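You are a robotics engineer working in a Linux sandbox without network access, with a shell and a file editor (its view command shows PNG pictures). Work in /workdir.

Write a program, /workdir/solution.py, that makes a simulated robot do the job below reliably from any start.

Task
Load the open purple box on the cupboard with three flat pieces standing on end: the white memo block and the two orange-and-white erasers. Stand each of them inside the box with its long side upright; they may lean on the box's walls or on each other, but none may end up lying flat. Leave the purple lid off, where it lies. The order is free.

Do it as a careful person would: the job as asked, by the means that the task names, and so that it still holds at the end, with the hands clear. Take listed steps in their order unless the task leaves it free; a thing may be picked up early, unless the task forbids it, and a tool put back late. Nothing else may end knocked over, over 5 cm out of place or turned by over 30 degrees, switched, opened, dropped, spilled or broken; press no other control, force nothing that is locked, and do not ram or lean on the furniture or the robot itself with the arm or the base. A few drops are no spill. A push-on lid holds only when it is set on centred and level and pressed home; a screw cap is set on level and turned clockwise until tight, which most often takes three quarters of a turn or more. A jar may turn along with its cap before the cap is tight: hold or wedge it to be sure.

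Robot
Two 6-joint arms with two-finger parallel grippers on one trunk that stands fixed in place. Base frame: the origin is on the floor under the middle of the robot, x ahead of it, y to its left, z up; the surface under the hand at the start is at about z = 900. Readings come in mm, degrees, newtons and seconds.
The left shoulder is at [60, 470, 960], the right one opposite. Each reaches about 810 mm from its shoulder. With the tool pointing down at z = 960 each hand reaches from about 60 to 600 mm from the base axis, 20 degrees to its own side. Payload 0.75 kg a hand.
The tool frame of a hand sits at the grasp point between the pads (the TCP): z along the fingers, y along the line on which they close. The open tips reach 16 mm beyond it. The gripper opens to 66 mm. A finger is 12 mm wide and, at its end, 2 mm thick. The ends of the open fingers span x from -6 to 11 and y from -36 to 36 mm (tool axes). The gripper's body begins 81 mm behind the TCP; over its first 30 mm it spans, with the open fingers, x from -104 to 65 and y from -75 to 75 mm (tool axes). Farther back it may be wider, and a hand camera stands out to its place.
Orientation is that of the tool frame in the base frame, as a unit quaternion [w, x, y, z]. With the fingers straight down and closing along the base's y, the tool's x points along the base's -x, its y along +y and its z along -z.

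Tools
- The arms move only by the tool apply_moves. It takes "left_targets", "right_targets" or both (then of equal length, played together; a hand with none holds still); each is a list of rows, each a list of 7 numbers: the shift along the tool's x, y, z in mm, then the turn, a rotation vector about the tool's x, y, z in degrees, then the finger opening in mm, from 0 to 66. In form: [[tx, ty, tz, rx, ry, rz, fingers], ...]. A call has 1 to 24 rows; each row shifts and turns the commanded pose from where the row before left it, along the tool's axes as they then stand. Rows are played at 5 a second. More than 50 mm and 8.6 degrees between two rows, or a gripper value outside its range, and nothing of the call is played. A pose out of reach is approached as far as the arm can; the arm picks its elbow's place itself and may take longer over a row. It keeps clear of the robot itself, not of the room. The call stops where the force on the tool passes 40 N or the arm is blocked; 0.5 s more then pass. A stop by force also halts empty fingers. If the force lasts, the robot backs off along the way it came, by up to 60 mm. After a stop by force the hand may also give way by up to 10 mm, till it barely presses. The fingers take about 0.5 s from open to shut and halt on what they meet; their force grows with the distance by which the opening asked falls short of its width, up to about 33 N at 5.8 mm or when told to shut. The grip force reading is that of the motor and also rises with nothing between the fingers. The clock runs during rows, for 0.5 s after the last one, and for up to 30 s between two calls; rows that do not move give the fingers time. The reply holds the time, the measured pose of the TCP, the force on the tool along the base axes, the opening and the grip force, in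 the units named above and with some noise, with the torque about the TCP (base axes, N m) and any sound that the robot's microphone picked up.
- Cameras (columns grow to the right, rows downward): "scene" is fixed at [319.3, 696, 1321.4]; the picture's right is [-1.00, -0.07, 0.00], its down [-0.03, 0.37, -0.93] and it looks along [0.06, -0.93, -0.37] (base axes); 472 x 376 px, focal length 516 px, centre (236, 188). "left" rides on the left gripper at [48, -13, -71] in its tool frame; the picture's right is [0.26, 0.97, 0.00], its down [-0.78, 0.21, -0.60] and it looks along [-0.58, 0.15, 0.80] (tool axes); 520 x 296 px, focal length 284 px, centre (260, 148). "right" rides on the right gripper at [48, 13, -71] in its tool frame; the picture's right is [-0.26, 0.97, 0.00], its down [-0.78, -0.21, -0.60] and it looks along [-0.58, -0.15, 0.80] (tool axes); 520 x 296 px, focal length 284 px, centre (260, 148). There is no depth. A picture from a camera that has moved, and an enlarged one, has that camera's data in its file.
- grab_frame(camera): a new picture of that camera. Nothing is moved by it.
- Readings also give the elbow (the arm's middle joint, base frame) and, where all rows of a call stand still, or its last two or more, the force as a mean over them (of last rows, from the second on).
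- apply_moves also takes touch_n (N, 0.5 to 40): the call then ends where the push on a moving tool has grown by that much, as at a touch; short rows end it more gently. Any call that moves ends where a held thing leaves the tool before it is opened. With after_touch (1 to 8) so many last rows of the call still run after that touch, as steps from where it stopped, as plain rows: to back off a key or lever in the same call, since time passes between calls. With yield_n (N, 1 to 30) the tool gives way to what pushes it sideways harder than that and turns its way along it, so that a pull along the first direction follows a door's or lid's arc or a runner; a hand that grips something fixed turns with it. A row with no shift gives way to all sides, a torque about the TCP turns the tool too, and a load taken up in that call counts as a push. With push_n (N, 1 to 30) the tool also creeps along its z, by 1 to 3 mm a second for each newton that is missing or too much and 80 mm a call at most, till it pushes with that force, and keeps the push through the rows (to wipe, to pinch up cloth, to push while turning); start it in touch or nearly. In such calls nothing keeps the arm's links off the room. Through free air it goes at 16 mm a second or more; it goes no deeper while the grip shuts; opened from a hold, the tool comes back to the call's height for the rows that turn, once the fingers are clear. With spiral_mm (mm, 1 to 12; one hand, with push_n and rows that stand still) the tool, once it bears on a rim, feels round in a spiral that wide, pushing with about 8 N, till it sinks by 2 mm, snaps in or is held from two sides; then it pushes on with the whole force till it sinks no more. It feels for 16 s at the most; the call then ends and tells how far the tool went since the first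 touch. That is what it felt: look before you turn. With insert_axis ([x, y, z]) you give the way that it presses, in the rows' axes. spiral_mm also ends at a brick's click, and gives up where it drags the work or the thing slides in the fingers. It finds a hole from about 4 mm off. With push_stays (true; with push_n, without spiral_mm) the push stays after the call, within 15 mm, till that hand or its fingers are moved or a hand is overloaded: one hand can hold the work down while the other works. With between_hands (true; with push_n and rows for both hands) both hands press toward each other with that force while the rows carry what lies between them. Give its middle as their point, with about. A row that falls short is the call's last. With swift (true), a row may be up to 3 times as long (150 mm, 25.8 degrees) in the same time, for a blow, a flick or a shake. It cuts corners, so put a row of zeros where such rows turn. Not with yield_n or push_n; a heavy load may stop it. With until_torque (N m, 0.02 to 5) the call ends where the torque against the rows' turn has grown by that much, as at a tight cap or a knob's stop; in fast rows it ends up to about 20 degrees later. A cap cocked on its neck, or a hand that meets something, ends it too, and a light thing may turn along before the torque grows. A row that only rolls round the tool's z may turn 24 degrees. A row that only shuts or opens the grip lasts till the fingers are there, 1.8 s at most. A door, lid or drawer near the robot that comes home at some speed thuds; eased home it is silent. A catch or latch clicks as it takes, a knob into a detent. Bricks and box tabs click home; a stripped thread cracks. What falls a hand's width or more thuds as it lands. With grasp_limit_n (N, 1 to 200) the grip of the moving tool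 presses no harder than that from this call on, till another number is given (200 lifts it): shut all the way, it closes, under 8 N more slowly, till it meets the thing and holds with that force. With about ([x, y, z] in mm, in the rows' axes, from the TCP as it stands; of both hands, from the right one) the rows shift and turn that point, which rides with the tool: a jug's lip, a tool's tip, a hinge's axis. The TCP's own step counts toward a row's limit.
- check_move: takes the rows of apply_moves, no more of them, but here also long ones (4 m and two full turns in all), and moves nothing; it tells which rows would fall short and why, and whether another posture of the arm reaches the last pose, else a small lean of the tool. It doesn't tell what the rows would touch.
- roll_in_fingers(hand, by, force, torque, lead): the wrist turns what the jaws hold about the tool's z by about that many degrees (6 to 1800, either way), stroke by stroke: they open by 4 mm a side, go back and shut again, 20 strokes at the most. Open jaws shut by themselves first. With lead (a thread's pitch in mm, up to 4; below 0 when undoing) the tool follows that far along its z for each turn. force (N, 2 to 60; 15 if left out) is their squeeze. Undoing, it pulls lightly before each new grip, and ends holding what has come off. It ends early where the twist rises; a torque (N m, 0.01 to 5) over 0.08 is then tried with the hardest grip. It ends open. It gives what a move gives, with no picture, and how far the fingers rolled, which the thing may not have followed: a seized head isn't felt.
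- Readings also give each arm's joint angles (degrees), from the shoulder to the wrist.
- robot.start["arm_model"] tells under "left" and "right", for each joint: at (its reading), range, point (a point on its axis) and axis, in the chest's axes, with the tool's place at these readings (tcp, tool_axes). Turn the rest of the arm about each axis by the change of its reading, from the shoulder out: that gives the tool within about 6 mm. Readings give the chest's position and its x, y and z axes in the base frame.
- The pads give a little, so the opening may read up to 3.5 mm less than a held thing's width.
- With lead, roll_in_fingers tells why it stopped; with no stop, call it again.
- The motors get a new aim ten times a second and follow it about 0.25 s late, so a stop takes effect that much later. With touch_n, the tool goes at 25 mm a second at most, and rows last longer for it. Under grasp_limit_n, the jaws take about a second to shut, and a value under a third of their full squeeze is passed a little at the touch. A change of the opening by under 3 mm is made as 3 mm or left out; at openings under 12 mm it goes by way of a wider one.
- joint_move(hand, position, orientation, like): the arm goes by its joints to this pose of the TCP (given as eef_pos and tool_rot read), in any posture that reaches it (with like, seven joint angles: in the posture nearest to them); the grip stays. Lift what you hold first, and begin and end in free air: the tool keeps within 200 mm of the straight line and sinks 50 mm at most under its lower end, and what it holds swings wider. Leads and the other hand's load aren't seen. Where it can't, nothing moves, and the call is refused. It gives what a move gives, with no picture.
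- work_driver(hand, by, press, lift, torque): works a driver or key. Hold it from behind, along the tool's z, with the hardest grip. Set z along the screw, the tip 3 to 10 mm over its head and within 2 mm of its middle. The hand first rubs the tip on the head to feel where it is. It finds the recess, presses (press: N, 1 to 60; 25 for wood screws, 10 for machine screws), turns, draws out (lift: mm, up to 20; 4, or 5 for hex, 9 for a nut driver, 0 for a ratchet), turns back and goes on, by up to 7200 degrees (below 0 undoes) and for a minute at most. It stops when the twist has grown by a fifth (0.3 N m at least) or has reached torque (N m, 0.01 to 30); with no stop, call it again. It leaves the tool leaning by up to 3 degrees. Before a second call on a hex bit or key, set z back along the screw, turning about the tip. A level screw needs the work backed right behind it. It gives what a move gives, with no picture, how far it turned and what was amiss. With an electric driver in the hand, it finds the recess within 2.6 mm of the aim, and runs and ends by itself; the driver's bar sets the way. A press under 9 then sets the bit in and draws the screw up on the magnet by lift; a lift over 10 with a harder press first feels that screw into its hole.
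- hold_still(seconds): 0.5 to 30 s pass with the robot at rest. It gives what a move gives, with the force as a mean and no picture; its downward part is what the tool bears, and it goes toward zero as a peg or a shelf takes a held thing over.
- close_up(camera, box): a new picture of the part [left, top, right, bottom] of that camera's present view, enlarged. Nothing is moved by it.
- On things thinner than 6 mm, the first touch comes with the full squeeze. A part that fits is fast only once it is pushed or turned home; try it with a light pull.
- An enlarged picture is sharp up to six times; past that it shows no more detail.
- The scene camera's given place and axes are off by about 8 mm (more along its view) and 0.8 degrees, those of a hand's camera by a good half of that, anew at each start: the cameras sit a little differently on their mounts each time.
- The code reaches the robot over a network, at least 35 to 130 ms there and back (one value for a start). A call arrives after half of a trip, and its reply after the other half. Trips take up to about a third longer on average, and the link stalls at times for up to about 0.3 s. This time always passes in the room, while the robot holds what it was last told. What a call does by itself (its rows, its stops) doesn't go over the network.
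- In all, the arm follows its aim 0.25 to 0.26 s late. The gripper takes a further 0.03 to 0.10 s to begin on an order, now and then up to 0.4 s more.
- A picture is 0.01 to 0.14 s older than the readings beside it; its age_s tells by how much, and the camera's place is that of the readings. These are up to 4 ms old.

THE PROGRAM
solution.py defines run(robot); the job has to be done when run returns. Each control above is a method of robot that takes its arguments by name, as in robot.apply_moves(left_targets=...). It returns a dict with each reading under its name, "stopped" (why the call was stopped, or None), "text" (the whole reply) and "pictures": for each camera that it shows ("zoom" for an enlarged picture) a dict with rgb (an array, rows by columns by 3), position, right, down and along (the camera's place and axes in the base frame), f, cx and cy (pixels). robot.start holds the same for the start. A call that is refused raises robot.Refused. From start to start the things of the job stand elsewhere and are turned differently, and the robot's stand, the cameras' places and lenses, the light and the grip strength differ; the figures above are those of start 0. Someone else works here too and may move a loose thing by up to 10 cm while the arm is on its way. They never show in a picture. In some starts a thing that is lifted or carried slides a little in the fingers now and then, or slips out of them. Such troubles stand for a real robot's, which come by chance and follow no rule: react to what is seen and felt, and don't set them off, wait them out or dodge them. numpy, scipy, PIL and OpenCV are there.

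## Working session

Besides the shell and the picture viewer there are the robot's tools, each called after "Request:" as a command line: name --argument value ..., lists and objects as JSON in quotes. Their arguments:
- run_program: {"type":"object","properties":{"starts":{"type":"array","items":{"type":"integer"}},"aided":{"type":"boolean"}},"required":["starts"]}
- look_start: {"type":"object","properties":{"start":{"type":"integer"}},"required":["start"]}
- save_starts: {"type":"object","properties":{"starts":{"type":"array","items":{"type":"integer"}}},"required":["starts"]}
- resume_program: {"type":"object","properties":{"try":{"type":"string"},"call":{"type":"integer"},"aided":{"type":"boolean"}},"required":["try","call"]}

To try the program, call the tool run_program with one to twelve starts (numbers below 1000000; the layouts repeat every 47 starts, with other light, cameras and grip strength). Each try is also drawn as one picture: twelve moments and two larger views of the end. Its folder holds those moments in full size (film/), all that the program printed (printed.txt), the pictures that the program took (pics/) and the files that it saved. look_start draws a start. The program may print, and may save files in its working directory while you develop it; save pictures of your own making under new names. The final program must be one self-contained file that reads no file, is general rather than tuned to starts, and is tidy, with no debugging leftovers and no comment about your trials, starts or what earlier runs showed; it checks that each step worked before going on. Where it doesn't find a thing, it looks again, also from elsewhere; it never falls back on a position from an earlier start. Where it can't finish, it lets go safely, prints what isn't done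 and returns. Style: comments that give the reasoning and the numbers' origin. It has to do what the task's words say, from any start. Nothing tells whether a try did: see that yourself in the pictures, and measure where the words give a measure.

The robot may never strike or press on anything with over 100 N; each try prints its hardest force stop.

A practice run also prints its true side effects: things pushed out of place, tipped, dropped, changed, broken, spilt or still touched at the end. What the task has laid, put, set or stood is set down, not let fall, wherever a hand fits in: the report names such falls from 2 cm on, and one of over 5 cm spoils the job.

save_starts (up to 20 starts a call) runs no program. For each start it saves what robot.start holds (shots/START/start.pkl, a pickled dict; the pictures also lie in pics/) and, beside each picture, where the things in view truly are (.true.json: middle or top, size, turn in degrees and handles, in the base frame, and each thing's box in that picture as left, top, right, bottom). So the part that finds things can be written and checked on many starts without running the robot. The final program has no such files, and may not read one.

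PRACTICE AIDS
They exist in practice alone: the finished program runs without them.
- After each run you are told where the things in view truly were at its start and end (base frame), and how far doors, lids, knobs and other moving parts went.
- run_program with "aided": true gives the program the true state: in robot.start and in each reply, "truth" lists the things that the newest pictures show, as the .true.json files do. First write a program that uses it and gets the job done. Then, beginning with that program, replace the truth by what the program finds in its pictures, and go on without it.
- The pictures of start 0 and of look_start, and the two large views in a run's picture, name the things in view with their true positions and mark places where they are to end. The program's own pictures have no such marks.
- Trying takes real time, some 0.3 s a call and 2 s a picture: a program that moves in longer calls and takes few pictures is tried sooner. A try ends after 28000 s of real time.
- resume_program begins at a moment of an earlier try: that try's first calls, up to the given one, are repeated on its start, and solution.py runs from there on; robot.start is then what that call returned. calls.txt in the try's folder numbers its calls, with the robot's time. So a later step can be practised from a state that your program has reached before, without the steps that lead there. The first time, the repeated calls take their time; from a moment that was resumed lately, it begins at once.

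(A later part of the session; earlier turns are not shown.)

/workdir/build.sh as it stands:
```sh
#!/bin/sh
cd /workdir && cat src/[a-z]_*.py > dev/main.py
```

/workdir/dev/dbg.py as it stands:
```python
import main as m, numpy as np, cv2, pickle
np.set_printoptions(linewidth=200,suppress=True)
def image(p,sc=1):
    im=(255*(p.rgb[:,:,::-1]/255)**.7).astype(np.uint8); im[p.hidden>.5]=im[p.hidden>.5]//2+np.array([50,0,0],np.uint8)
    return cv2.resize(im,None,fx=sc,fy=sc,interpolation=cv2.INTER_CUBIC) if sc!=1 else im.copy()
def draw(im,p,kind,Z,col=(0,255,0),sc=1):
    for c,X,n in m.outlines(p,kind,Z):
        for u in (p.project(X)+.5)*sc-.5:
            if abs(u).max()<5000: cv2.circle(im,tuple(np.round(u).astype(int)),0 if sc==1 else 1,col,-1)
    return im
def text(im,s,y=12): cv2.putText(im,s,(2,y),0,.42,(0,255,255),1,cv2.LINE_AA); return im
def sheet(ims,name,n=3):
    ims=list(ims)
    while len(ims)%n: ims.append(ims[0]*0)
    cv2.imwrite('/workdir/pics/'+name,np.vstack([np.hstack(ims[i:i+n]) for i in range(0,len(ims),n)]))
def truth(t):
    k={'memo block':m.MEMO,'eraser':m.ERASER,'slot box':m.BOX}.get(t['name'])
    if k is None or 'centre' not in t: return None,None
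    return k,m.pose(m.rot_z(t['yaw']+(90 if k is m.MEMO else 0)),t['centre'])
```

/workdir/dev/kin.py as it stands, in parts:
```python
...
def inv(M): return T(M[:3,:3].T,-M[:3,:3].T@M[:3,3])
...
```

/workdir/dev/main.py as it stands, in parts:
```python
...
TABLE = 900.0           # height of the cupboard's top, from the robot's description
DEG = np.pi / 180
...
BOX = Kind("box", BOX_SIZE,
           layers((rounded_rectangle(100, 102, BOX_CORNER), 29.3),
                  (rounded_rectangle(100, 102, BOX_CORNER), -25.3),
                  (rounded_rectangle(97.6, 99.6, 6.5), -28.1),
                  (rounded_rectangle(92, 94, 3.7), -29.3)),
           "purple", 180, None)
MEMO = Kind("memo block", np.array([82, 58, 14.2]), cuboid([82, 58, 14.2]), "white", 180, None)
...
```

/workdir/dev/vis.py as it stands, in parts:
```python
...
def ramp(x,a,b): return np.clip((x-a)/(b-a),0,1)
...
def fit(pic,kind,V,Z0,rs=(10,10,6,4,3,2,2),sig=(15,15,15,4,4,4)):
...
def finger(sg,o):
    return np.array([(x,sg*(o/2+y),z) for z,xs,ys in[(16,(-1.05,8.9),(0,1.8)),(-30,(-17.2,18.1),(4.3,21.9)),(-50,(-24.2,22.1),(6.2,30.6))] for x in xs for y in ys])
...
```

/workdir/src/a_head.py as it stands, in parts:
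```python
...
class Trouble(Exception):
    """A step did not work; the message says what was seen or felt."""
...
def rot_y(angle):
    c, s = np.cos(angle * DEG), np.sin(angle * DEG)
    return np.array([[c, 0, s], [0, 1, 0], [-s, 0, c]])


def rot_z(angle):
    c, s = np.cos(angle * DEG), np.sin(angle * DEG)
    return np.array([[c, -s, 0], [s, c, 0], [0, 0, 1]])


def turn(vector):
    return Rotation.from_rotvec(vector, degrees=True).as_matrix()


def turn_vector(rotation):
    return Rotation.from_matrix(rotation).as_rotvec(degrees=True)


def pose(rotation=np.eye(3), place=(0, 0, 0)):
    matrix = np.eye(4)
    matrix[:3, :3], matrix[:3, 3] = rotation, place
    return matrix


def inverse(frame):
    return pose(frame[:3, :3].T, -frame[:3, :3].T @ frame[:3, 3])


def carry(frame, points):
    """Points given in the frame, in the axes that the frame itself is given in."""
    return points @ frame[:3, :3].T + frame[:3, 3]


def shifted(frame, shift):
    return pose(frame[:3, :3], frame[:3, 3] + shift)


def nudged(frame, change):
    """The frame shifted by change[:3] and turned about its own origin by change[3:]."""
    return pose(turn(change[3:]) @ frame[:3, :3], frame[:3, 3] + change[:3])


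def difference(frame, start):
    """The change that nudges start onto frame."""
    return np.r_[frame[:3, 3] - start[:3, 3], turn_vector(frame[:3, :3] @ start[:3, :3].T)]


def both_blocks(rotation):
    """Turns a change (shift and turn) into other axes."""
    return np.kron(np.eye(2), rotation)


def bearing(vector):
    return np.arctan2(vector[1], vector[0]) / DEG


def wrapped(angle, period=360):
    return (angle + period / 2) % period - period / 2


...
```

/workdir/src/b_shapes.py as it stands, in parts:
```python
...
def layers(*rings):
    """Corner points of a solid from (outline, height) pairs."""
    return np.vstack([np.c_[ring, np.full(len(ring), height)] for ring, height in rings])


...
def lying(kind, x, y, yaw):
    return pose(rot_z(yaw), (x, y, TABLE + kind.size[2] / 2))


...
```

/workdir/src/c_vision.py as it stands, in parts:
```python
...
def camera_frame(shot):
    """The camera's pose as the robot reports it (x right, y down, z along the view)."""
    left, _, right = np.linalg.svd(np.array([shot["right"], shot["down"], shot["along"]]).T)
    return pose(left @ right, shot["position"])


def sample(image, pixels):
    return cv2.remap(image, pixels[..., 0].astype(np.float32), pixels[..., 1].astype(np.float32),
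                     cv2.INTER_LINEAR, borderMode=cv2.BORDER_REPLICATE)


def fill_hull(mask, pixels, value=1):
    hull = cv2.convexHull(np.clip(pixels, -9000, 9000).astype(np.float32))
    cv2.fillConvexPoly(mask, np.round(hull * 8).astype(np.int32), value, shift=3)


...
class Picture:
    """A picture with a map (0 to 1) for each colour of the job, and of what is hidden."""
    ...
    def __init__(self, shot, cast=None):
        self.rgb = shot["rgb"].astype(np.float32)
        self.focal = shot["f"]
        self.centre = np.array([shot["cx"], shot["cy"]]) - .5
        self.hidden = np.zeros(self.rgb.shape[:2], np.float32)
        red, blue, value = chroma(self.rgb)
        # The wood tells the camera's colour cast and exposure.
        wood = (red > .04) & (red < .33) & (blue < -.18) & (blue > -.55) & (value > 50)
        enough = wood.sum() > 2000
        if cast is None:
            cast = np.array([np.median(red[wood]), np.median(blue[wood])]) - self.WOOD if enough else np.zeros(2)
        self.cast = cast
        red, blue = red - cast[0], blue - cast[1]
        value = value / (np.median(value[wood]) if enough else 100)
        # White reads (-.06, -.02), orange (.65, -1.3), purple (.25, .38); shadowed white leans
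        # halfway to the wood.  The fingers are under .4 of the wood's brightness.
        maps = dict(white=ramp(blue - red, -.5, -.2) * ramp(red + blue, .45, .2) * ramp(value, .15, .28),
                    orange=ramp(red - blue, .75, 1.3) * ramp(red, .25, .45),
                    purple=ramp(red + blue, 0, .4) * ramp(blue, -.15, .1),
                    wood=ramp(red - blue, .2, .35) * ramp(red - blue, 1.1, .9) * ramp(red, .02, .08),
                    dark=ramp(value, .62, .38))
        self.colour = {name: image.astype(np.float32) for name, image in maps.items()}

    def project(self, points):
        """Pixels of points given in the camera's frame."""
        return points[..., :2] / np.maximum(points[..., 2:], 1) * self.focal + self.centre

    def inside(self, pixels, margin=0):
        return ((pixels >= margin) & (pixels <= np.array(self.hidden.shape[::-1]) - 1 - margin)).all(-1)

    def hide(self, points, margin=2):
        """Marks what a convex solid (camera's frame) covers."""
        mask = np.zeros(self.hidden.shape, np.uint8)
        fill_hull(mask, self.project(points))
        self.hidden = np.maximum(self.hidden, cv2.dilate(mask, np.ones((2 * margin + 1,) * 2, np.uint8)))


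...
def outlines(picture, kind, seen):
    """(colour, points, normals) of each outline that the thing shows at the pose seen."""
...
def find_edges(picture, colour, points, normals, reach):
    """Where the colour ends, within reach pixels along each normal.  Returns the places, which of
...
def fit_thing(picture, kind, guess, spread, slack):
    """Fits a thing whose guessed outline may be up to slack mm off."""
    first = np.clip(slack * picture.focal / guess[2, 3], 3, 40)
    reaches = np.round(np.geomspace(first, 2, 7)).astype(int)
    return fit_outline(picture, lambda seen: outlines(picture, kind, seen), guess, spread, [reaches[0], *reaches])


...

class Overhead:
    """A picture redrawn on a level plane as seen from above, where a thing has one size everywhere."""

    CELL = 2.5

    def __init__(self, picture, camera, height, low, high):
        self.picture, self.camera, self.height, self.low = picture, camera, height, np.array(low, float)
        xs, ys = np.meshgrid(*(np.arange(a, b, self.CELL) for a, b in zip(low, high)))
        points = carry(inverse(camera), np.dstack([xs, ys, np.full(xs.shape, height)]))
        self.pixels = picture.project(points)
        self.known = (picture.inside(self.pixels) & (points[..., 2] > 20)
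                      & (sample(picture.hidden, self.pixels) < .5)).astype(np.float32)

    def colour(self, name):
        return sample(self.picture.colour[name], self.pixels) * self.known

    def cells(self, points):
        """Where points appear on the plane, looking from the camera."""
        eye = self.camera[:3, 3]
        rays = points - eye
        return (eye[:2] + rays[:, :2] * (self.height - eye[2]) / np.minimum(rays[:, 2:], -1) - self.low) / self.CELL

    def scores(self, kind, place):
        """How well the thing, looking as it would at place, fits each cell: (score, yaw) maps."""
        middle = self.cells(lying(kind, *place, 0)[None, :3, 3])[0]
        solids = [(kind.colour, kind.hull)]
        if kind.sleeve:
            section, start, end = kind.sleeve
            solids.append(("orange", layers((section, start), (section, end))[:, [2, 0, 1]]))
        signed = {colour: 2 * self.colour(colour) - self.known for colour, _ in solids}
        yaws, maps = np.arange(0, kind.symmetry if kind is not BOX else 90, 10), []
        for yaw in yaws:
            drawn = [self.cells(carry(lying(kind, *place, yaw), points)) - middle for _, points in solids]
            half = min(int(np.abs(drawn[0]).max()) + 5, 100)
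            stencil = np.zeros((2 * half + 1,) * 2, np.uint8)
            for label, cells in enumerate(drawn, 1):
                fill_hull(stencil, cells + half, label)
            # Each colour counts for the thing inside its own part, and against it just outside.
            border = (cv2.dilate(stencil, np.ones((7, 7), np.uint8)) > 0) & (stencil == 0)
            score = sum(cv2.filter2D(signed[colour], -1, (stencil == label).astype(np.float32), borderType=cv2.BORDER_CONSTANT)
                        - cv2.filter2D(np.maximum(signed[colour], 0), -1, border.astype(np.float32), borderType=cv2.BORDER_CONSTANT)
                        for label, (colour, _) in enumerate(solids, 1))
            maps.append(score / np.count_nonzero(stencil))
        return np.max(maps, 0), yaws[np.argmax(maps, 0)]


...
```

View /workdir/pics/m1.png

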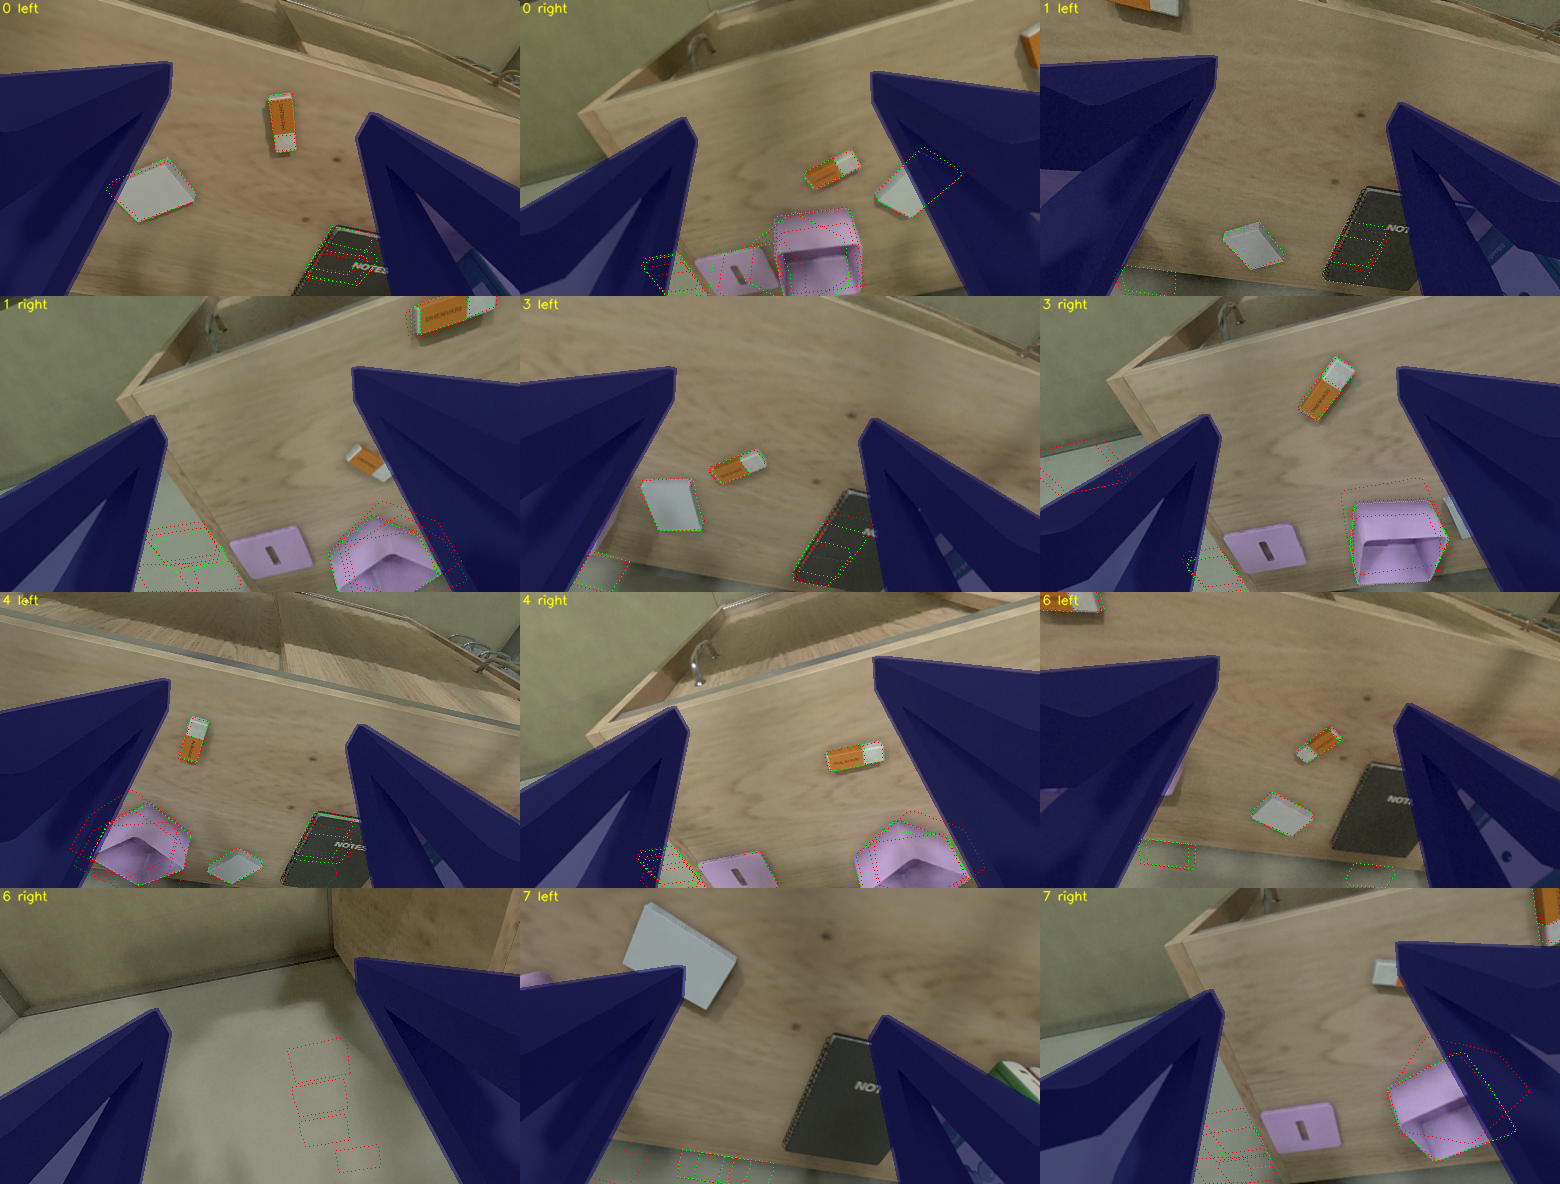

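```bash
cd /workdir/src && python3 - <<'E'
s=open('c_vision.py').read()
s=s[:s.index('class Overhead:')]+'''class Overhead:
    """A picture redrawn on a level plane as seen from above, where a thing has one size everywhere."""

    def __init__(self, picture, height, low, high, cell):
        self.picture, self.height, self.low, self.cell = picture, height, np.array(low, float), cell
        xs, ys = np.meshgrid(*(np.arange(a, b, cell) for a, b in zip(low, high)))
        points = carry(inverse(picture.camera), np.dstack([xs, ys, np.full(xs.shape, height)]))
        self.pixels = picture.project(points)
        self.known = (picture.inside(self.pixels) & (points[..., 2] > 20)
                      & (sample(picture.hidden, self.pixels) < .5))

    def colour(self, name, unknown):
        return np.where(self.known, sample(self.picture.colour[name], self.pixels), unknown).astype(np.float32)

    def cells(self, points):
        """Where points appear on the plane, looking from the camera."""
        eye = self.picture.camera[:3, 3]
        rays = points - eye
        return (eye[:2] + rays[:, :2] * (self.height - eye[2]) / np.minimum(rays[:, 2:], -1) - self.low) / self.cell

    def scores(self, kind, place):
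        """How well the thing, looking as it would at place, fits each cell: (score, yaw) maps.
        The score is the share of its colours inside its outline less that just outside."""
        middle = self.cells(lying(kind, *place, 0)[None, :3, 3])[0]
        solids = [(self.colour("bright" if kind is MEMO else kind.colour, .4), kind.hull)]
        if kind.sleeve:
            section, start, end = kind.sleeve
            solids.append((self.colour("orange", .4), layers((section, start), (section, end))[:, [2, 0, 1]]))
        yaws, maps = np.arange(0, 90 if kind is BOX else kind.symmetry, 10), []
        for yaw in yaws:
            drawn = [self.cells(carry(lying(kind, *place, yaw), points)) - middle for _, points in solids]
            half = min(int(np.abs(drawn[0]).max()) + 4, 60)
            stencil = np.zeros((2 * half + 1,) * 2, np.uint8)
            for label, cells in enumerate(drawn, 1):
                fill_hull(stencil, cells + half, label)
            border = (cv2.dilate(stencil, np.ones((5, 5), np.uint8)) > 0) & (stencil == 0)
            border = border / max(border.sum(), 1)
            maps.append(sum(cv2.filter2D(colour, -1, (stencil == label) / np.count_nonzero(stencil) - border,
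                                         borderType=cv2.BORDER_REPLICATE)
                            for label, (colour, _) in enumerate(solids, 1)))
        return np.max(maps, 0), yaws[np.argmax(maps, 0)]


def search(picture, kind, low, high):
    """Poses between the corners low and high where the thing may lie on the cupboard, best first."""
    height, length = TABLE + kind.size[2] / 2, kind.size[0]
    cell = length / 25
    plan = Overhead(picture, height, np.subtract(low, length), np.add(high, length), cell)
    if not plan.known.any():
        return []
    score, _ = plan.scores(kind, plan.low + np.argwhere(plan.known).mean(0)[::-1] * cell)
    found = []
    for _ in range(4):
        _, best, _, spot = cv2.minMaxLoc(score)
        if best < .25:
            break
        cv2.circle(score, spot, 12, -1, -1)
        # How much of its sides a thing shows depends on where it is, so score it again there.
        place = plan.low + np.array(spot) * cell
        near = Overhead(picture, height, place - 1.8 * length, place + 1.8 * length, cell)
        local, yaws = near.scores(kind, place)
        around = np.zeros(local.shape, np.uint8)
        cv2.circle(around, (len(local) // 2,) * 2, 10, 1, -1)
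        _, best, _, spot = cv2.minMaxLoc(local, around)
        place = near.low + np.array(spot) * cell
        if best > .35 and all(np.linalg.norm(place - other[:2, 3]) > kind.size[1] for _, other in found):
            found.append((best, lying(kind, *place, yaws[spot[::-1]])))
    return [place for _, place in sorted(found, key=lambda entry: -entry[0])]


'''
s=s.replace('''        self.colour = {name''','''        maps["bright"] = maps["white"] * ramp(value, .55, .8)    # the memo's top, unlike grey things
        self.colour = {name''')
s=s.replace('''        self.hidden = np.zeros(self.rgb.shape[:2], np.float32)
''','''        self.hidden = np.zeros(self.rgb.shape[:2], np.float32)
        self.joints = self.camera = None      # the arm's joints and the camera's pose, set by the arm
''')
open('c_vision.py','w').write(s)
E
cat > d_arm.py <<'E'
# ---------------------------------------------------------------------------------------- arm

# Links and joint ranges from robot.start["arm_model"].  The joints are waist, shoulder, elbow,
# forearm roll, wrist pitch and wrist roll, with the signs made alike for both arms.
UPPER_ARM, FOREARM, HAND = np.array([59.55, 0, 300]), 300.0, 200.0
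LOWEST = np.array([-175, -104, 2, -175, -105, -175])
HIGHEST = np.array([175, 70, 178, 175, 126, 175])
STRAIGHT = np.arctan2(UPPER_ARM[0], UPPER_ARM[2]) / DEG       # the elbow's angle at full stretch
WIDE = 66.0                                                   # the fingers' full opening


def friction_lag(reach):
    """Measured less commanded angle of each joint after it has risen, and after it has fallen, as
    measured on these arms; the shoulder's grows with the wrist's level distance from it."""
    return (np.array([-.16, .002 * reach - .7, -.05, -.25, -.2, -.4]),
            np.array([.16, .0045 * reach + .25, .85, .25, .4, .15]))


def between(start, end, step, angle):
    """Poses along the straight way from start (left out) to end."""
    change = difference(end, start)
    count = int(max(np.linalg.norm(change[:3]) / step, np.linalg.norm(change[3:]) / angle)) + 1
    return [nudged(start, change * (i + 1) / count) for i in range(count)]


class Arm:
    """One arm with its camera.  Poses going in and out are true ones, as far as calibrated."""

    def __init__(self, robot, name):
        self.robot, self.name = robot, name
        self.side = 1 if name == "left" else -1
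        self.signs = np.array([-self.side, 1, 1, -self.side, 1, -self.side])
        self.shoulder = np.add(robot.start["chest position"], robot.start["arm_model"][name]["point"][1])
        # What calibration finds: joint offsets, the shoulder's shift, the tool's shift and turn.
        self.errors = np.zeros(15)
        self.lag_errors = np.zeros((2, 6))
        self.read(robot.start)
        self.command, self.opening = self.joints, WIDE
        self.reported_mount = inverse(self.chain(self.joints)[0]) @ camera_frame(robot.start["pictures"][name])
        self.mount = self.reported_mount
        self.calibrated = False

    # kinematics

    def chain(self, joints):
        """The tool's pose, and how it changes with each joint (6 x 6), for an ideal arm."""
        waist = rot_z(joints[0])
        upper = waist @ rot_y(joints[1])
        fore = upper @ rot_y(joints[2])
        rolled = fore @ rot_z(joints[3])
        hand = rolled @ rot_y(joints[4]) @ rot_z(joints[5])
        elbow = self.shoulder + upper @ UPPER_ARM
        wrist = elbow + fore[:, 2] * FOREARM
        tip = wrist + hand[:, 2] * HAND
        axes = np.array([waist[:, 2], waist[:, 1], waist[:, 1], fore[:, 2], rolled[:, 1], hand[:, 2]])
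        pivots = np.array([self.shoulder, self.shoulder, elbow, wrist, wrist, wrist])
        return pose(hand, tip), np.c_[np.cross(axes, tip - pivots) * DEG, axes].T

    def tool(self, joints=None):
        """The true pose of the tool at these readings, or now."""
        ideal = self.chain((self.joints if joints is None else joints) + self.errors[:6])[0]
        return shifted(ideal, self.errors[6:9]) @ nudged(np.eye(4), self.errors[9:])

    def solve(self, target, bend=8):
        """The readings at which the tool is at target, with the elbow bent by at least so much and
        the other joints off their stops; None if there are none."""
        ideal = shifted(target @ inverse(nudged(np.eye(4), self.errors[9:])), -self.errors[6:9])
        wrist = ideal[:3, 3] - HAND * ideal[:3, 2] - self.shoulder
        upper = np.linalg.norm(UPPER_ARM)
        cosine = (wrist @ wrist - upper ** 2 - FOREARM ** 2) / (2 * upper * FOREARM)
        if not -1 < cosine < np.cos(bend * DEG):
            return None
        elbow = np.arccos(cosine)
        shoulder = (np.arctan2(np.hypot(*wrist[:2]), wrist[2])
                    - np.arctan2(FOREARM * np.sin(elbow), upper + FOREARM * cosine))
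        hand = (rot_z(bearing(wrist)) @ rot_y((shoulder + elbow) / DEG)).T @ ideal[:3, :3]
        joints = np.array([bearing(wrist), shoulder / DEG - STRAIGHT, elbow / DEG + STRAIGHT, bearing(hand[:, 2]),
                           np.arccos(np.clip(hand[2, 2], -1, 1)) / DEG, bearing(hand[2] * [-1, 1, 1])])
        joints = wrapped(joints - self.errors[:6])
        return joints if (joints > LOWEST + 2).all() and (joints < HIGHEST - 2).all() else None

    def within_reach(self, target, bend=20):
        """Target, drawn level towards the shoulder as far as it takes to reach it."""
        wrist = target[:3, 3] - HAND * target[:3, 2]
        inward = rot_z(bearing(wrist - self.shoulder))[:, 0] * -1
        poses = (shifted(target, inward * distance) for distance in range(0, 200, 5))
        return next((near for near in poses if self.solve(near, bend) is not None), None)

    def refined(self, joints, reported):
        """Joint readings come to .1 degree, a millimetre at the tool; its pose tells more."""
        ideal, slope = self.chain(joints)
        weights = np.array([10, 10, 10, 8, 8, 8])
        slope, miss = slope * weights[:, None], difference(reported, ideal) * weights
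        return joints + np.linalg.solve(slope.T @ slope + 100 * np.eye(6), slope.T @ miss)

    # moving

    def read(self, reply):
        w, x, y, z = reply[self.name + "_tool_rot"]
        reported = pose(Rotation.from_quat([x, y, z, w]).as_matrix(), reply[self.name + "_eef_pos"])
        self.joints = self.refined(np.delete(reply[self.name + "_joint angles"], 2) * self.signs, reported)
        self.width = reply[self.name + "_opening"]

    def expected_lag(self, joints):
        reach = np.linalg.norm(UPPER_ARM) * np.sin((joints[1] + STRAIGHT) * DEG) + FOREARM * np.sin(sum(joints[1:3]) * DEG)
        return np.array(friction_lag(reach)) + self.lag_errors

    def send(self, commands, **options):
        """Plays commanded joint angles as rows, split to stay under the limits of a row."""
        poses = [self.chain(self.command)[0]]
        for command in commands:
            poses += between(poses[-1], self.chain(command)[0], 45, 8)
        steps = [inverse(before) @ after for before, after in zip(poses, poses[1:])]
        rows = [np.r_[step[:3, 3], turn_vector(step[:3, :3]), self.opening].tolist() for step in steps]
        for first in range(0, len(rows), 24):
            reply = self.robot.apply_moves(**{self.name + "_targets": rows[first:first + 24]}, **options)
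            self.read(reply)
            if reply["stopped"]:
                self.command = self.joints - self.expected_lag(self.joints).mean(0)
                raise Trouble(f"the {self.name} arm stopped: {reply['stopped']}")
        self.command = commands[-1]

    def follow(self, path):
        """Takes the joints through path, each command leading by the joint's friction lag."""
        lag, last, commands = self.joints - self.command, self.joints, []
        driven = np.zeros((2, 6), bool)
        for joints in path:
            moving = np.array([joints - last > .02, joints - last < -.02])
            ahead = np.select(moving, self.expected_lag(joints), lag)
            if not commands:
                commands.append(last - lag - .8 * (ahead - lag))     # take up the slack first
            commands.append(joints - ahead)
            driven = np.where(moving.any(0), moving, driven)
            lag, last = ahead, joints
        self.send(commands)
        seen = self.joints - self.command - self.expected_lag(self.joints)
        self.lag_errors = np.clip(self.lag_errors + driven * seen, -.6, .6)

    def move(self, target, step=15):
        """In a straight line, by step mm a row."""
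        path = [self.solve(way, 3) for way in between(self.tool(), target, step, step / 3)]
        if any(joints is None for joints in path):
            raise Trouble(f"a straight way is out of the {self.name} arm's reach")
        self.follow(path)

    def settle(self, target, within=.7):
        """Corrects until the readings put the tool at target; returns the mm that are left."""
        goal = self.solve(target, 3)
        for tries in itertools.count():
            miss = difference(target, self.tool())
            left = np.linalg.norm(miss[:3])
            if goal is None or tries == 5 or (left < within and np.linalg.norm(miss[3:]) < 1):
                return left
            # A joint that is nearly right is left alone: turning it back costs more than it gains.
            levers = np.maximum(np.linalg.norm(self.chain(goal)[1][:3], axis=0), 1)
            self.follow([np.where(np.abs(goal - self.joints) * levers > within / 2, goal, self.joints)])

    def swing(self, joints):
        """By the joints, for long ways in free air."""
        rising, falling = self.expected_lag(joints)
        command = joints - np.where(joints > self.joints, rising, falling)
        target = self.chain(command)[0]
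        try:
            reply = self.robot.joint_move(
                hand=self.name, position=target[:3, 3].tolist(),
                orientation=np.roll(Rotation.from_matrix(target[:3, :3]).as_quat(), 1).tolist(),
                like=np.insert(command * self.signs, 2, 0).tolist())
        except self.robot.Refused as refusal:
            raise Trouble(f"the {self.name} arm's move was refused: {refusal}") from refusal
        self.read(reply)
        self.command = command
        if reply["stopped"]:
            self.command = self.joints - self.expected_lag(self.joints).mean(0)
            raise Trouble(f"the {self.name} arm stopped: {reply['stopped']}")
        self.send([command])       # a still row lets the arm come to rest

    def grip(self, opening, **options):
        self.opening = float(opening)
        self.send([self.command] * 3, **options)

    # seeing

    def picture(self, whole=None, around=None):
        """A new picture; given the whole view and pixels in it, an enlarged one of these."""
        if whole is None:
            shot = self.robot.grab_frame(camera=self.name)["pictures"][self.name]
        else:
            size = np.array(whole.hidden.shape[::-1])
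            low, high = np.clip(around.min(0) - 6, 0, size), np.clip(around.max(0) + 6, 0, size)
            half = size / 2 * np.clip(((high - low) / size).max(), 1 / 6, 1)     # sharp up to six times
            middle = np.clip((low + high) / 2, half, size - half)
            box = np.r_[middle - half, middle + half].round(1).tolist()
            shot = self.robot.close_up(camera=self.name, box=box)["pictures"]["zoom"]
        picture = Picture(shot, None if whole is None else whole.cast)
        picture.joints = self.refined(self.joints, camera_frame(shot) @ inverse(self.reported_mount))
        picture.camera = self.tool(picture.joints) @ self.mount
        return picture

    def hide_fingers(self, picture):
        for side in (-1, 1):
            picture.hide(carry(inverse(self.mount), finger(side, self.width)))


E
cat > e_world.py <<'E'
# -------------------------------------------------------------------------------- calibration

class Thing:
    """The box or a piece, with its pose as last seen."""

    def __init__(self, kind, place):
        self.kind, self.pose = kind, place
        self.spot = None          # its entry in the Survey, while it has not been moved
        self.standing = False     # stands in the box


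# whiten: turns a miss of seen into standard deviations; spot: index of the (x, y, yaw) seen.
Sighting = namedtuple("Sighting", "arm joints kind seen whiten spot")


class Survey:
    """Least squares over all sightings for the arms' errors and the places of the things.
    That things lie level on the cupboard is what pins the arms' errors down."""

    # How large the errors are: joint offsets, the shoulder's shift, the tool's shift and turn.
    ERRORS = np.array([1.5, 1, 1, 3, 2.5, 3, 3, 3, 3, 1, 1, 1, .3, .3, .3])
    # What the model leaves unexplained in a sighting: mm along, and degrees about, the camera's axes.
    FLOOR = np.array([.5, .5, .8, .4, .4, .3])

    def __init__(self, arms):
        self.arms, self.sightings, self.spots, self.cost = arms, [], [], 0

    def adjust(self, passes):
        """Gauss-Newton with Cauchy weights, so that one bad fit can't spoil the rest."""
        count = len(self.ERRORS)
        prior = np.r_[np.tile(self.ERRORS, 2), np.full(3 * len(self.spots), 1e3)] ** -2
        for _ in range(passes):
            errors = np.concatenate([arm.errors for arm in self.arms] + [np.zeros(3 * len(self.spots))])
            normal, pull, self.cost = np.diag(prior), -prior * errors, prior @ errors ** 2
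            for arm, joints, kind, seen, whiten, spot in self.sightings:
                tool, place = arm.tool(joints), lying(kind, *self.spots[spot])
                camera = tool @ arm.mount
                miss = whiten @ difference(seen, inverse(camera) @ place)
                moves = np.c_[arm.chain(joints + arm.errors[:6])[1], np.eye(6)[:, :3], both_blocks(tool[:3, :3])]
                moves[:3] += np.cross(moves[3:].T, place[:3, 3] - tool[:3, 3]).T * DEG
                slope = whiten @ both_blocks(camera[:3, :3].T) @ np.c_[-moves, np.eye(6)[:, [0, 1, 5]]]
                index = np.r_[count * self.arms.index(arm) + np.arange(count), 2 * count + 3 * spot + np.arange(3)]
                trust = 1 / (1 + miss @ miss / 30)
                normal[np.ix_(index, index)] += trust * slope.T @ slope
                pull[index] += trust * slope.T @ miss
                self.cost += 30 * np.log1p(miss @ miss / 30)
            change = np.linalg.solve(normal, pull)
            for arm, part in zip(self.arms, change[:2 * count].reshape(2, -1)):
                arm.errors = arm.errors + part
            self.spots = list(self.spots + change[2 * count:].reshape(-1, 3))

    def add(self, arm, picture, thing, fit):
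        """Takes in a sighting and sets the thing's pose from it."""
        seen, weight = fit.seen, fit.weight
        place = picture.camera @ seen
        if thing.spot is not None:
            # The fit may have turned a symmetric thing round; the box is square to within its walls.
            step = 90 if thing.kind is BOX else thing.kind.symmetry
            off = self.spots[thing.spot][2] - bearing(place[:, 0])
            seen = seen @ pose(rot_z(off - wrapped(off, step)))
        spread = np.linalg.inv(weight + 1e-4 * np.eye(6)) + np.diag(self.FLOOR ** 2)
        whiten = np.linalg.cholesky(np.linalg.inv(spread)).T
        before = [arm.errors for arm in self.arms], self.spots, self.cost
        for spot in (thing.spot, None):
            if spot is None:
                thing.spot = len(self.spots)
                self.spots = self.spots + [np.r_[place[:2, 3], bearing(place[:, 0])]]
            self.sightings.append(Sighting(arm, picture.joints, thing.kind, seen, whiten, thing.spot))
            self.adjust(3 if arm.calibrated else 8)
            if spot is None or self.cost < before[2] + 25:
                break
            # It does not square with the earlier ones, so the thing has been moved: a new spot.
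            self.sightings.pop()
            for each, errors in zip(self.arms, before[0]):
                each.errors = errors
            self.spots = before[1]
        # Near this posture the picture is the better guide; the survey fills in what it leaves open.
        picture.camera = arm.tool(picture.joints) @ arm.mount
        expected = inverse(picture.camera) @ lying(thing.kind, *self.spots[thing.spot])
        leeway = np.diag((1.5 * self.FLOOR) ** -2)
        thing.pose = picture.camera @ nudged(expected, np.linalg.solve(weight + leeway, weight @ difference(seen, expected)))


E
cd .. && ./build.sh && cd dev && cat > t3.py <<'E'
from dbg import *
import sys,time,kin
from vis import nominal
mounts=pickle.load(open('mounts.pkl','rb'))
class R: pass
out=[]
for run in ['004_start0','004_start11','004_start13']:
    L=pickle.load(open(f'../runs/{run}/log.pkl','rb')); r=R(); r.start=pickle.load(open(f'../shots/{run[9:]}/start.pkl','rb'))
    arms=[m.Arm(r,h) for h in('left','right')]; S=m.Survey(arms); things={}; ims=[]; er=[]
    for a in arms: a.mount=mounts[run,a.name]
    for pas in (0,1):
      for l in L:
        if l['tag']=='fingers' or l['cam']=='scene': continue
        k,O=truth(l['tag']); a=arms[l['cam']=='right']; a.read(l['state'])
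        if (k is m.ERASER)!=(pas==1): continue
        p=m.Picture(l['pic'],None if l['zoom'] is None else cast); cast=p.cast
        p.joints=a.refined(a.joints,m.camera_frame(l['pic'])@m.inverse(a.reported_mount)); p.camera=a.tool(p.joints)@a.mount; a.hide_fingers(p)
        B=m.both_blocks(p.camera[:3,:3].T); sp=B@np.diag([20,20,15,3,3,10.])**2@B.T
        if l['zoom'] is None:
            c=m.search(p,k,O[:2,3]-40,O[:2,3]+40); f=m.fit_thing(p,k,m.inverse(p.camera)@c[0],sp,8) if c else None; continue
        if f is None: print('none',k.name); continue
        f=m.fit_thing(p,k,f.seen,sp,3)
        if f is None or f.match<.6: print('bad',k.name,f and f.match); continue
        if pas==1:
            er.append((p,f,a)); ims.append(text(draw(image(p),p,k,f.seen),'%.2f'%f.match)); E=m.difference(p.camera@f.seen,O); print('  eraser %.2f'%f.match,np.round(E,1)); continue
        t=things.setdefault(k.name,m.Thing(k,O)); c0=S.cost; t0=time.time(); S.add(a,p,t,f)
        print(run[4:],a.name,k.name[:4],'%.2f/%.2f spot %d dcost %.1f'%(f.match,f.shown,t.spot,S.cost-c0),np.round(m.difference(t.pose,O),1),'%.2fs'%(time.time()-t0)) if run.endswith('t0') or S.cost-c0>12 else 0
    for a in arms: print(np.round(a.errors,1))
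    out+=[(p,f) for p,f,a in er]
pickle.dump(out,open('er.pkl','wb')); sheet(ims[:12],'m1.png')
E
python3 t3.py
```

```text
start0 left box 0.69/1.00 spot 0 dcost 2.4 [-14.9 -15.1   0.3   0.   -0.1   0.2] 0.00s
start0 left memo 0.99/1.00 spot 1 dcost 2.5 [-11.6 -15.7   0.4   0.4  -0.1   0.1] 0.01s
start0 left memo 0.98/1.00 spot 1 dcost 3.2 [-12.2 -12.6   0.1   0.1   0.2  -0.4] 0.01s
start0 left memo 0.93/1.00 spot 1 dcost 2.9 [-12.2 -14.5  -0.2   0.3  -0.1  -0.4] 0.01s
start0 left memo 0.99/1.00 spot 1 dcost 4.7 [-11.8 -13.2   0.1  -0.4  -0.   -0.9] 0.01s
start0 left memo 1.00/1.00 spot 1 dcost 2.0 [-12.  -13.5   0.4  -0.1   0.   -0.9] 0.02s
start0 left memo 1.00/1.00 spot 1 dcost 0.3 [-12.  -13.6   0.1  -0.   -0.   -0.9] 0.02s
start0 left memo 1.00/1.00 spot 1 dcost 0.1 [-12.  -13.5   0.1  -0.    0.   -0.9] 0.02s
start0 left memo 0.98/1.00 spot 1 dcost 0.2 [-12.1 -13.4   0.1   0.    0.   -0.9] 0.02s
start0 left box 0.85/0.95 spot 0 dcost 1.9 [-15.7 -14.3   0.2   0.2   0.2  -0.5] 0.03s
start0 left memo 0.98/1.00 spot 1 dcost 0.6 [-12.5 -13.5  -0.    0.1  -0.1  -0.9] 0.03s
start0 left memo 0.98/1.00 spot 1 dcost 0.8 [-12.3 -13.5  -0.    0.1  -0.1  -1. ] 0.03s
start0 left memo 1.00/1.00 spot 1 dcost 4.3 [-13.2 -12.2   1.   -0.1   0.3  -1.4] 0.03s
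start0 left memo 0.99/1.00 spot 1 dcost 2.1 [-13.  -12.3   0.9   0.    0.2  -1.2] 0.04s
start0 left memo 0.99/1.00 spot 1 dcost 1.8 [-12.8 -12.2   0.8   0.2   0.1  -1.2] 0.04s
start0 left memo 1.00/1.00 spot 1 dcost 1.7 [-12.6 -12.3   0.6  -0.1   0.3  -1.4] 0.04s
start0 left memo 1.00/1.00 spot 1 dcost 2.1 [-13.  -12.    0.7   0.1   0.3  -1.3] 0.04s
start0 left memo 0.99/1.00 spot 1 dcost 1.4 [-12.8 -12.2   0.6   0.    0.3  -1.3] 0.05s
bad box 0.5956284153005464
start0 right memo 1.00/1.00 spot 1 dcost 10.0 [ 2.4  4.3  0.1 -0.3 -0.2  0.5] 0.05s
start0 right memo 0.99/1.00 spot 1 dcost 2.1 [ 1.   3.9  0.1 -0.4 -0.1  0.3] 0.05s
start0 right box 0.98/0.83 spot 0 dcost 5.9 [ 2.2  5.1 -0.  -0.8 -0.4  0.7] 0.05s
start0 right box 0.95/0.74 spot 0 dcost 3.4 [ 1.9  5.3  0.1 -0.6 -0.2  0.7] 0.06s
bad memo block 0.5188679245283019
start0 right box 0.84/0.90 spot 0 dcost 9.4 [-0.   3.2  1.5 -0.6 -0.1  0.3] 0.06s
start0 right memo 0.95/1.00 spot 1 dcost 5.0 [ 0.4  4.8 -0.6  0.2 -0.3 -0.1] 0.06s
start0 right box 0.92/0.96 spot 0 dcost 2.3 [ 0.8  4.2  0.5  0.3 -0.2  0.6] 0.06s
start0 right box 0.98/0.94 spot 0 dcost 1.0 [ 1.   4.9  0.4 -0.  -0.1  0.4] 0.07s
start0 right box 1.00/0.92 spot 0 dcost 1.5 [ 1.2  5.1  0.4 -0.3 -0.   0.4] 0.07s
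start0 right box 1.00/1.00 spot 0 dcost 0.8 [ 1.1  4.7  0.4 -0.   0.1  0.3] 0.07s
start0 right box 0.89/1.00 spot 0 dcost 2.4 [0.7 4.9 0.3 0.1 0.5 0.4] 0.07s
start0 right box 0.84/1.00 spot 0 dcost 2.1 [1.6 5.4 0.5 0.1 0.2 0.5] 0.07s
start0 right box 0.82/1.00 spot 0 dcost 1.7 [ 1.4  5.4  0.4 -0.  -0.1  0.8] 0.08s
start0 right box 0.80/1.00 spot 0 dcost 2.0 [ 1.4  5.4  0.6 -0.4 -0.2  0.7] 0.08s
start0 right box 0.79/1.00 spot 0 dcost 1.0 [ 1.4  5.6  0.1 -0.2 -0.1  0.7] 0.08s
start0 right box 0.89/0.97 spot 0 dcost 0.4 [ 1.6  5.3  0.4 -0.1  0.2  0.7] 0.09s
start0 right memo 0.98/1.00 spot 1 dcost 1.6 [ 0.5  4.6 -0.  -0.  -0.3 -0.1] 0.09s
start0 right box 0.95/0.97 spot 0 dcost 1.1 [ 1.2  5.5  0.8 -0.2  0.1  0.6] 0.15s
bad eraser 0.5096774193548387
bad eraser 0.5436241610738255
  eraser 0.72 [  0.7   1.4  -3.7 -10.9  -6.    1.9]
  eraser 0.68 [-3.   5.5  2.7 -2.6  1.2 -0.5]
  eraser 0.61 [-0.4  8.3  3.5 -1.6 -6.1  5.2]
  eraser 0.64 [ 2.8 12.6  4.7  1.7 -3.   4.8]
  eraser 0.66 [-0.4  5.6  3.9  5.7 -1.   1.8]
  eraser 0.71 [ 0.4  3.4  1.4 -0.4 -0.3  0.8]
  eraser 0.75 [ 1.9  4.6 -2.2  1.4  0.4  1.5]
  eraser 0.72 [-0.   3.6  0.9 -0.5 -3.6  0.3]
  eraser 0.67 [-1.2  4.3  2.8  9.2 -4.8  4.4]
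bad eraser 0.5238095238095238
  eraser 0.70 [ 2.   3.9 -2.1  0.9  0.2  1.3]
  eraser 0.65 [-0.1  2.5 -0.6  7.6  3.4  0.3]
[ 1.7 -0.2 -0.  -4.2  0.6 -1.   0.1  5.2 -0.9 -0.2 -0.9 -1.3 -0.1  0.  -0. ]
[-1.1 -0.6  0.   5.4 -1.3  0.  -0.1 -5.2 -2.5 -0.6  0.8  0.6  0.  -0.2  0. ]
start11 left memo 0.81/1.00 spot 1 dcost 12.6 [   0.6    8.1    0.3    1.2    1.9 -179.4] 0.01s
start11 left memo 0.86/1.00 spot 1 dcost 13.0 [   1.4    8.4   -1.6    1.4    0.8 -179.1] 0.03s
start11 left memo 0.91/1.00 spot 2 dcost 41.5 [   4.1    7.1   -4.3    4.2    0.9 -178.7] 0.10s
  eraser 0.72 [-0.2  2.1  6.5  4.  11.1 -3.8]
bad eraser 0.5523255813953488
  eraser 0.62 [-3.2  2.6  2.3  0.4  1.3 -0.7]
  eraser 0.61 [-2.9 -3.  -5.7 -3.1  2.7 -0.8]
  eraser 0.66 [-1.7  0.3  0.5  0.1  0.7 -0.4]
bad eraser 0.5875
bad eraser 0.5802469135802469
  eraser 0.63 [ 3.1 -8.2  5.9 -2.2  2.5  3.9]
  eraser 0.75 [ 42.1  97.1  -5.1  13.1   8.6 -98.6]
  eraser 0.62 [-0.3 -3.   1.7  2.2 -2.1 -0.4]
bad eraser None
  eraser 1.00 [ 35.7  91.7   3.7   1.5   6.6 -96. ]
bad eraser 0.5684210526315789
  eraser 0.65 [ 0.2 -2.4  3.6  0.4 -1.3 -0.9]
  eraser 0.76 [-1.5  2.1 -4.4  1.3  4.   0.5]
bad eraser 0.5733333333333334
[-0.7  0.1 -0.   2.6  0.8  1.8 -0.1 -2.7 -0.4 -0.2  0.  -0.6 -0.1 -0.1  0. ]
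[ 0.1 -0.1  0.3 -1.2  0.1  3.7  0.1  2.7  0.6  0.3  0.5 -0.   0.1 -0.   0. ]
  eraser 0.64 [ -3.3  -5.5   1.  -14.3  -5.6   4.8]
  eraser 0.71 [-5.2 -7.1  3.3  0.6  1.2 -0. ]
  eraser 0.66 [-6.6 -7.   3.3  0.7  0.6 -0.2]
bad eraser 0.5783132530120482
  eraser 0.79 [-4.9 -4.2  1.6 -5.7  5.  -0.6]
  eraser 0.81 [-4.9 -3.9  0.8 -5.8  2.9 -1.1]
  eraser 0.63 [ -8.2  -5.4   6.2 -10.   -2.7  -2.5]
bad eraser 0.515527950310559
bad eraser 0.5136612021857924
  eraser 0.65 [-6.9 -3.3  0.9 -7.  -3.5 -3.4]
bad eraser 0.5577889447236181
  eraser 0.68 [-5.7 -7.9  2.6 -2.   2.2  0. ]
  eraser 0.69 [-4.7 -6.3  1.9 -2.7  2.1 -0. ]
  eraser 0.69 [-4.6 -7.   3.2 -2.7  4.2  0.4]
  eraser 0.65 [-3.2 -7.2  0.4 10.1 -8.3 -5.5]
[ 1.1 -0.7  0.4 -5.6 -0.4 -4.4  0.   3.6 -2.2  0.2 -0.4 -0.7  0.  -0.1 -0. ]
[-1.  -0.2 -0.1  1.3  2.8 -0.9 -0.  -3.6 -2.   0.4  1.2 -0.4  0.1 -0.2 -0. ]
```

```bash
cd /workdir/dev && cat > t4.py <<'E'
from dbg import *
er=pickle.load(open('er.pkl','rb')); ims=[]
for p,f in er[:4]+er[-4:]:
    O=p.camera@f.seen; O=m.lying(m.ERASER,*O[:2,3],m.bearing(O[:,0])); B=m.both_blocks(p.camera[:3,:3].T)
    g=m.fit_thing(p,m.ERASER,m.inverse(p.camera)@O,B@np.diag([5,5,.3,.2,.2,5.])**2@B.T,3)
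    im=draw(image(p,3),p,m.ERASER,g.seen,sc=3)
    for c,X,n in m.outlines(p,m.ERASER,g.seen):
        e,ok,_=m.find_edges(p,c,X,n,5)
        for u in (e[ok]+.5)*3-.5: cv2.circle(im,tuple(np.round(u).astype(int)),1,(0,0,255) if c=='white' else (255,0,0),-1)
    c=((p.project(g.seen[:3,3]))*3).astype(int); im=cv2.copyMakeBorder(im,400,400,400,400,0); ims.append(text(im[c[1]+400-330:c[1]+400+330,c[0]+400-400:c[0]+400+400].copy(),'%.2f'%g.match))
sheet(ims[:2]+ims[4:6],'m1.png',2)
E
python3 t4.py
```

```text
(no output)
```

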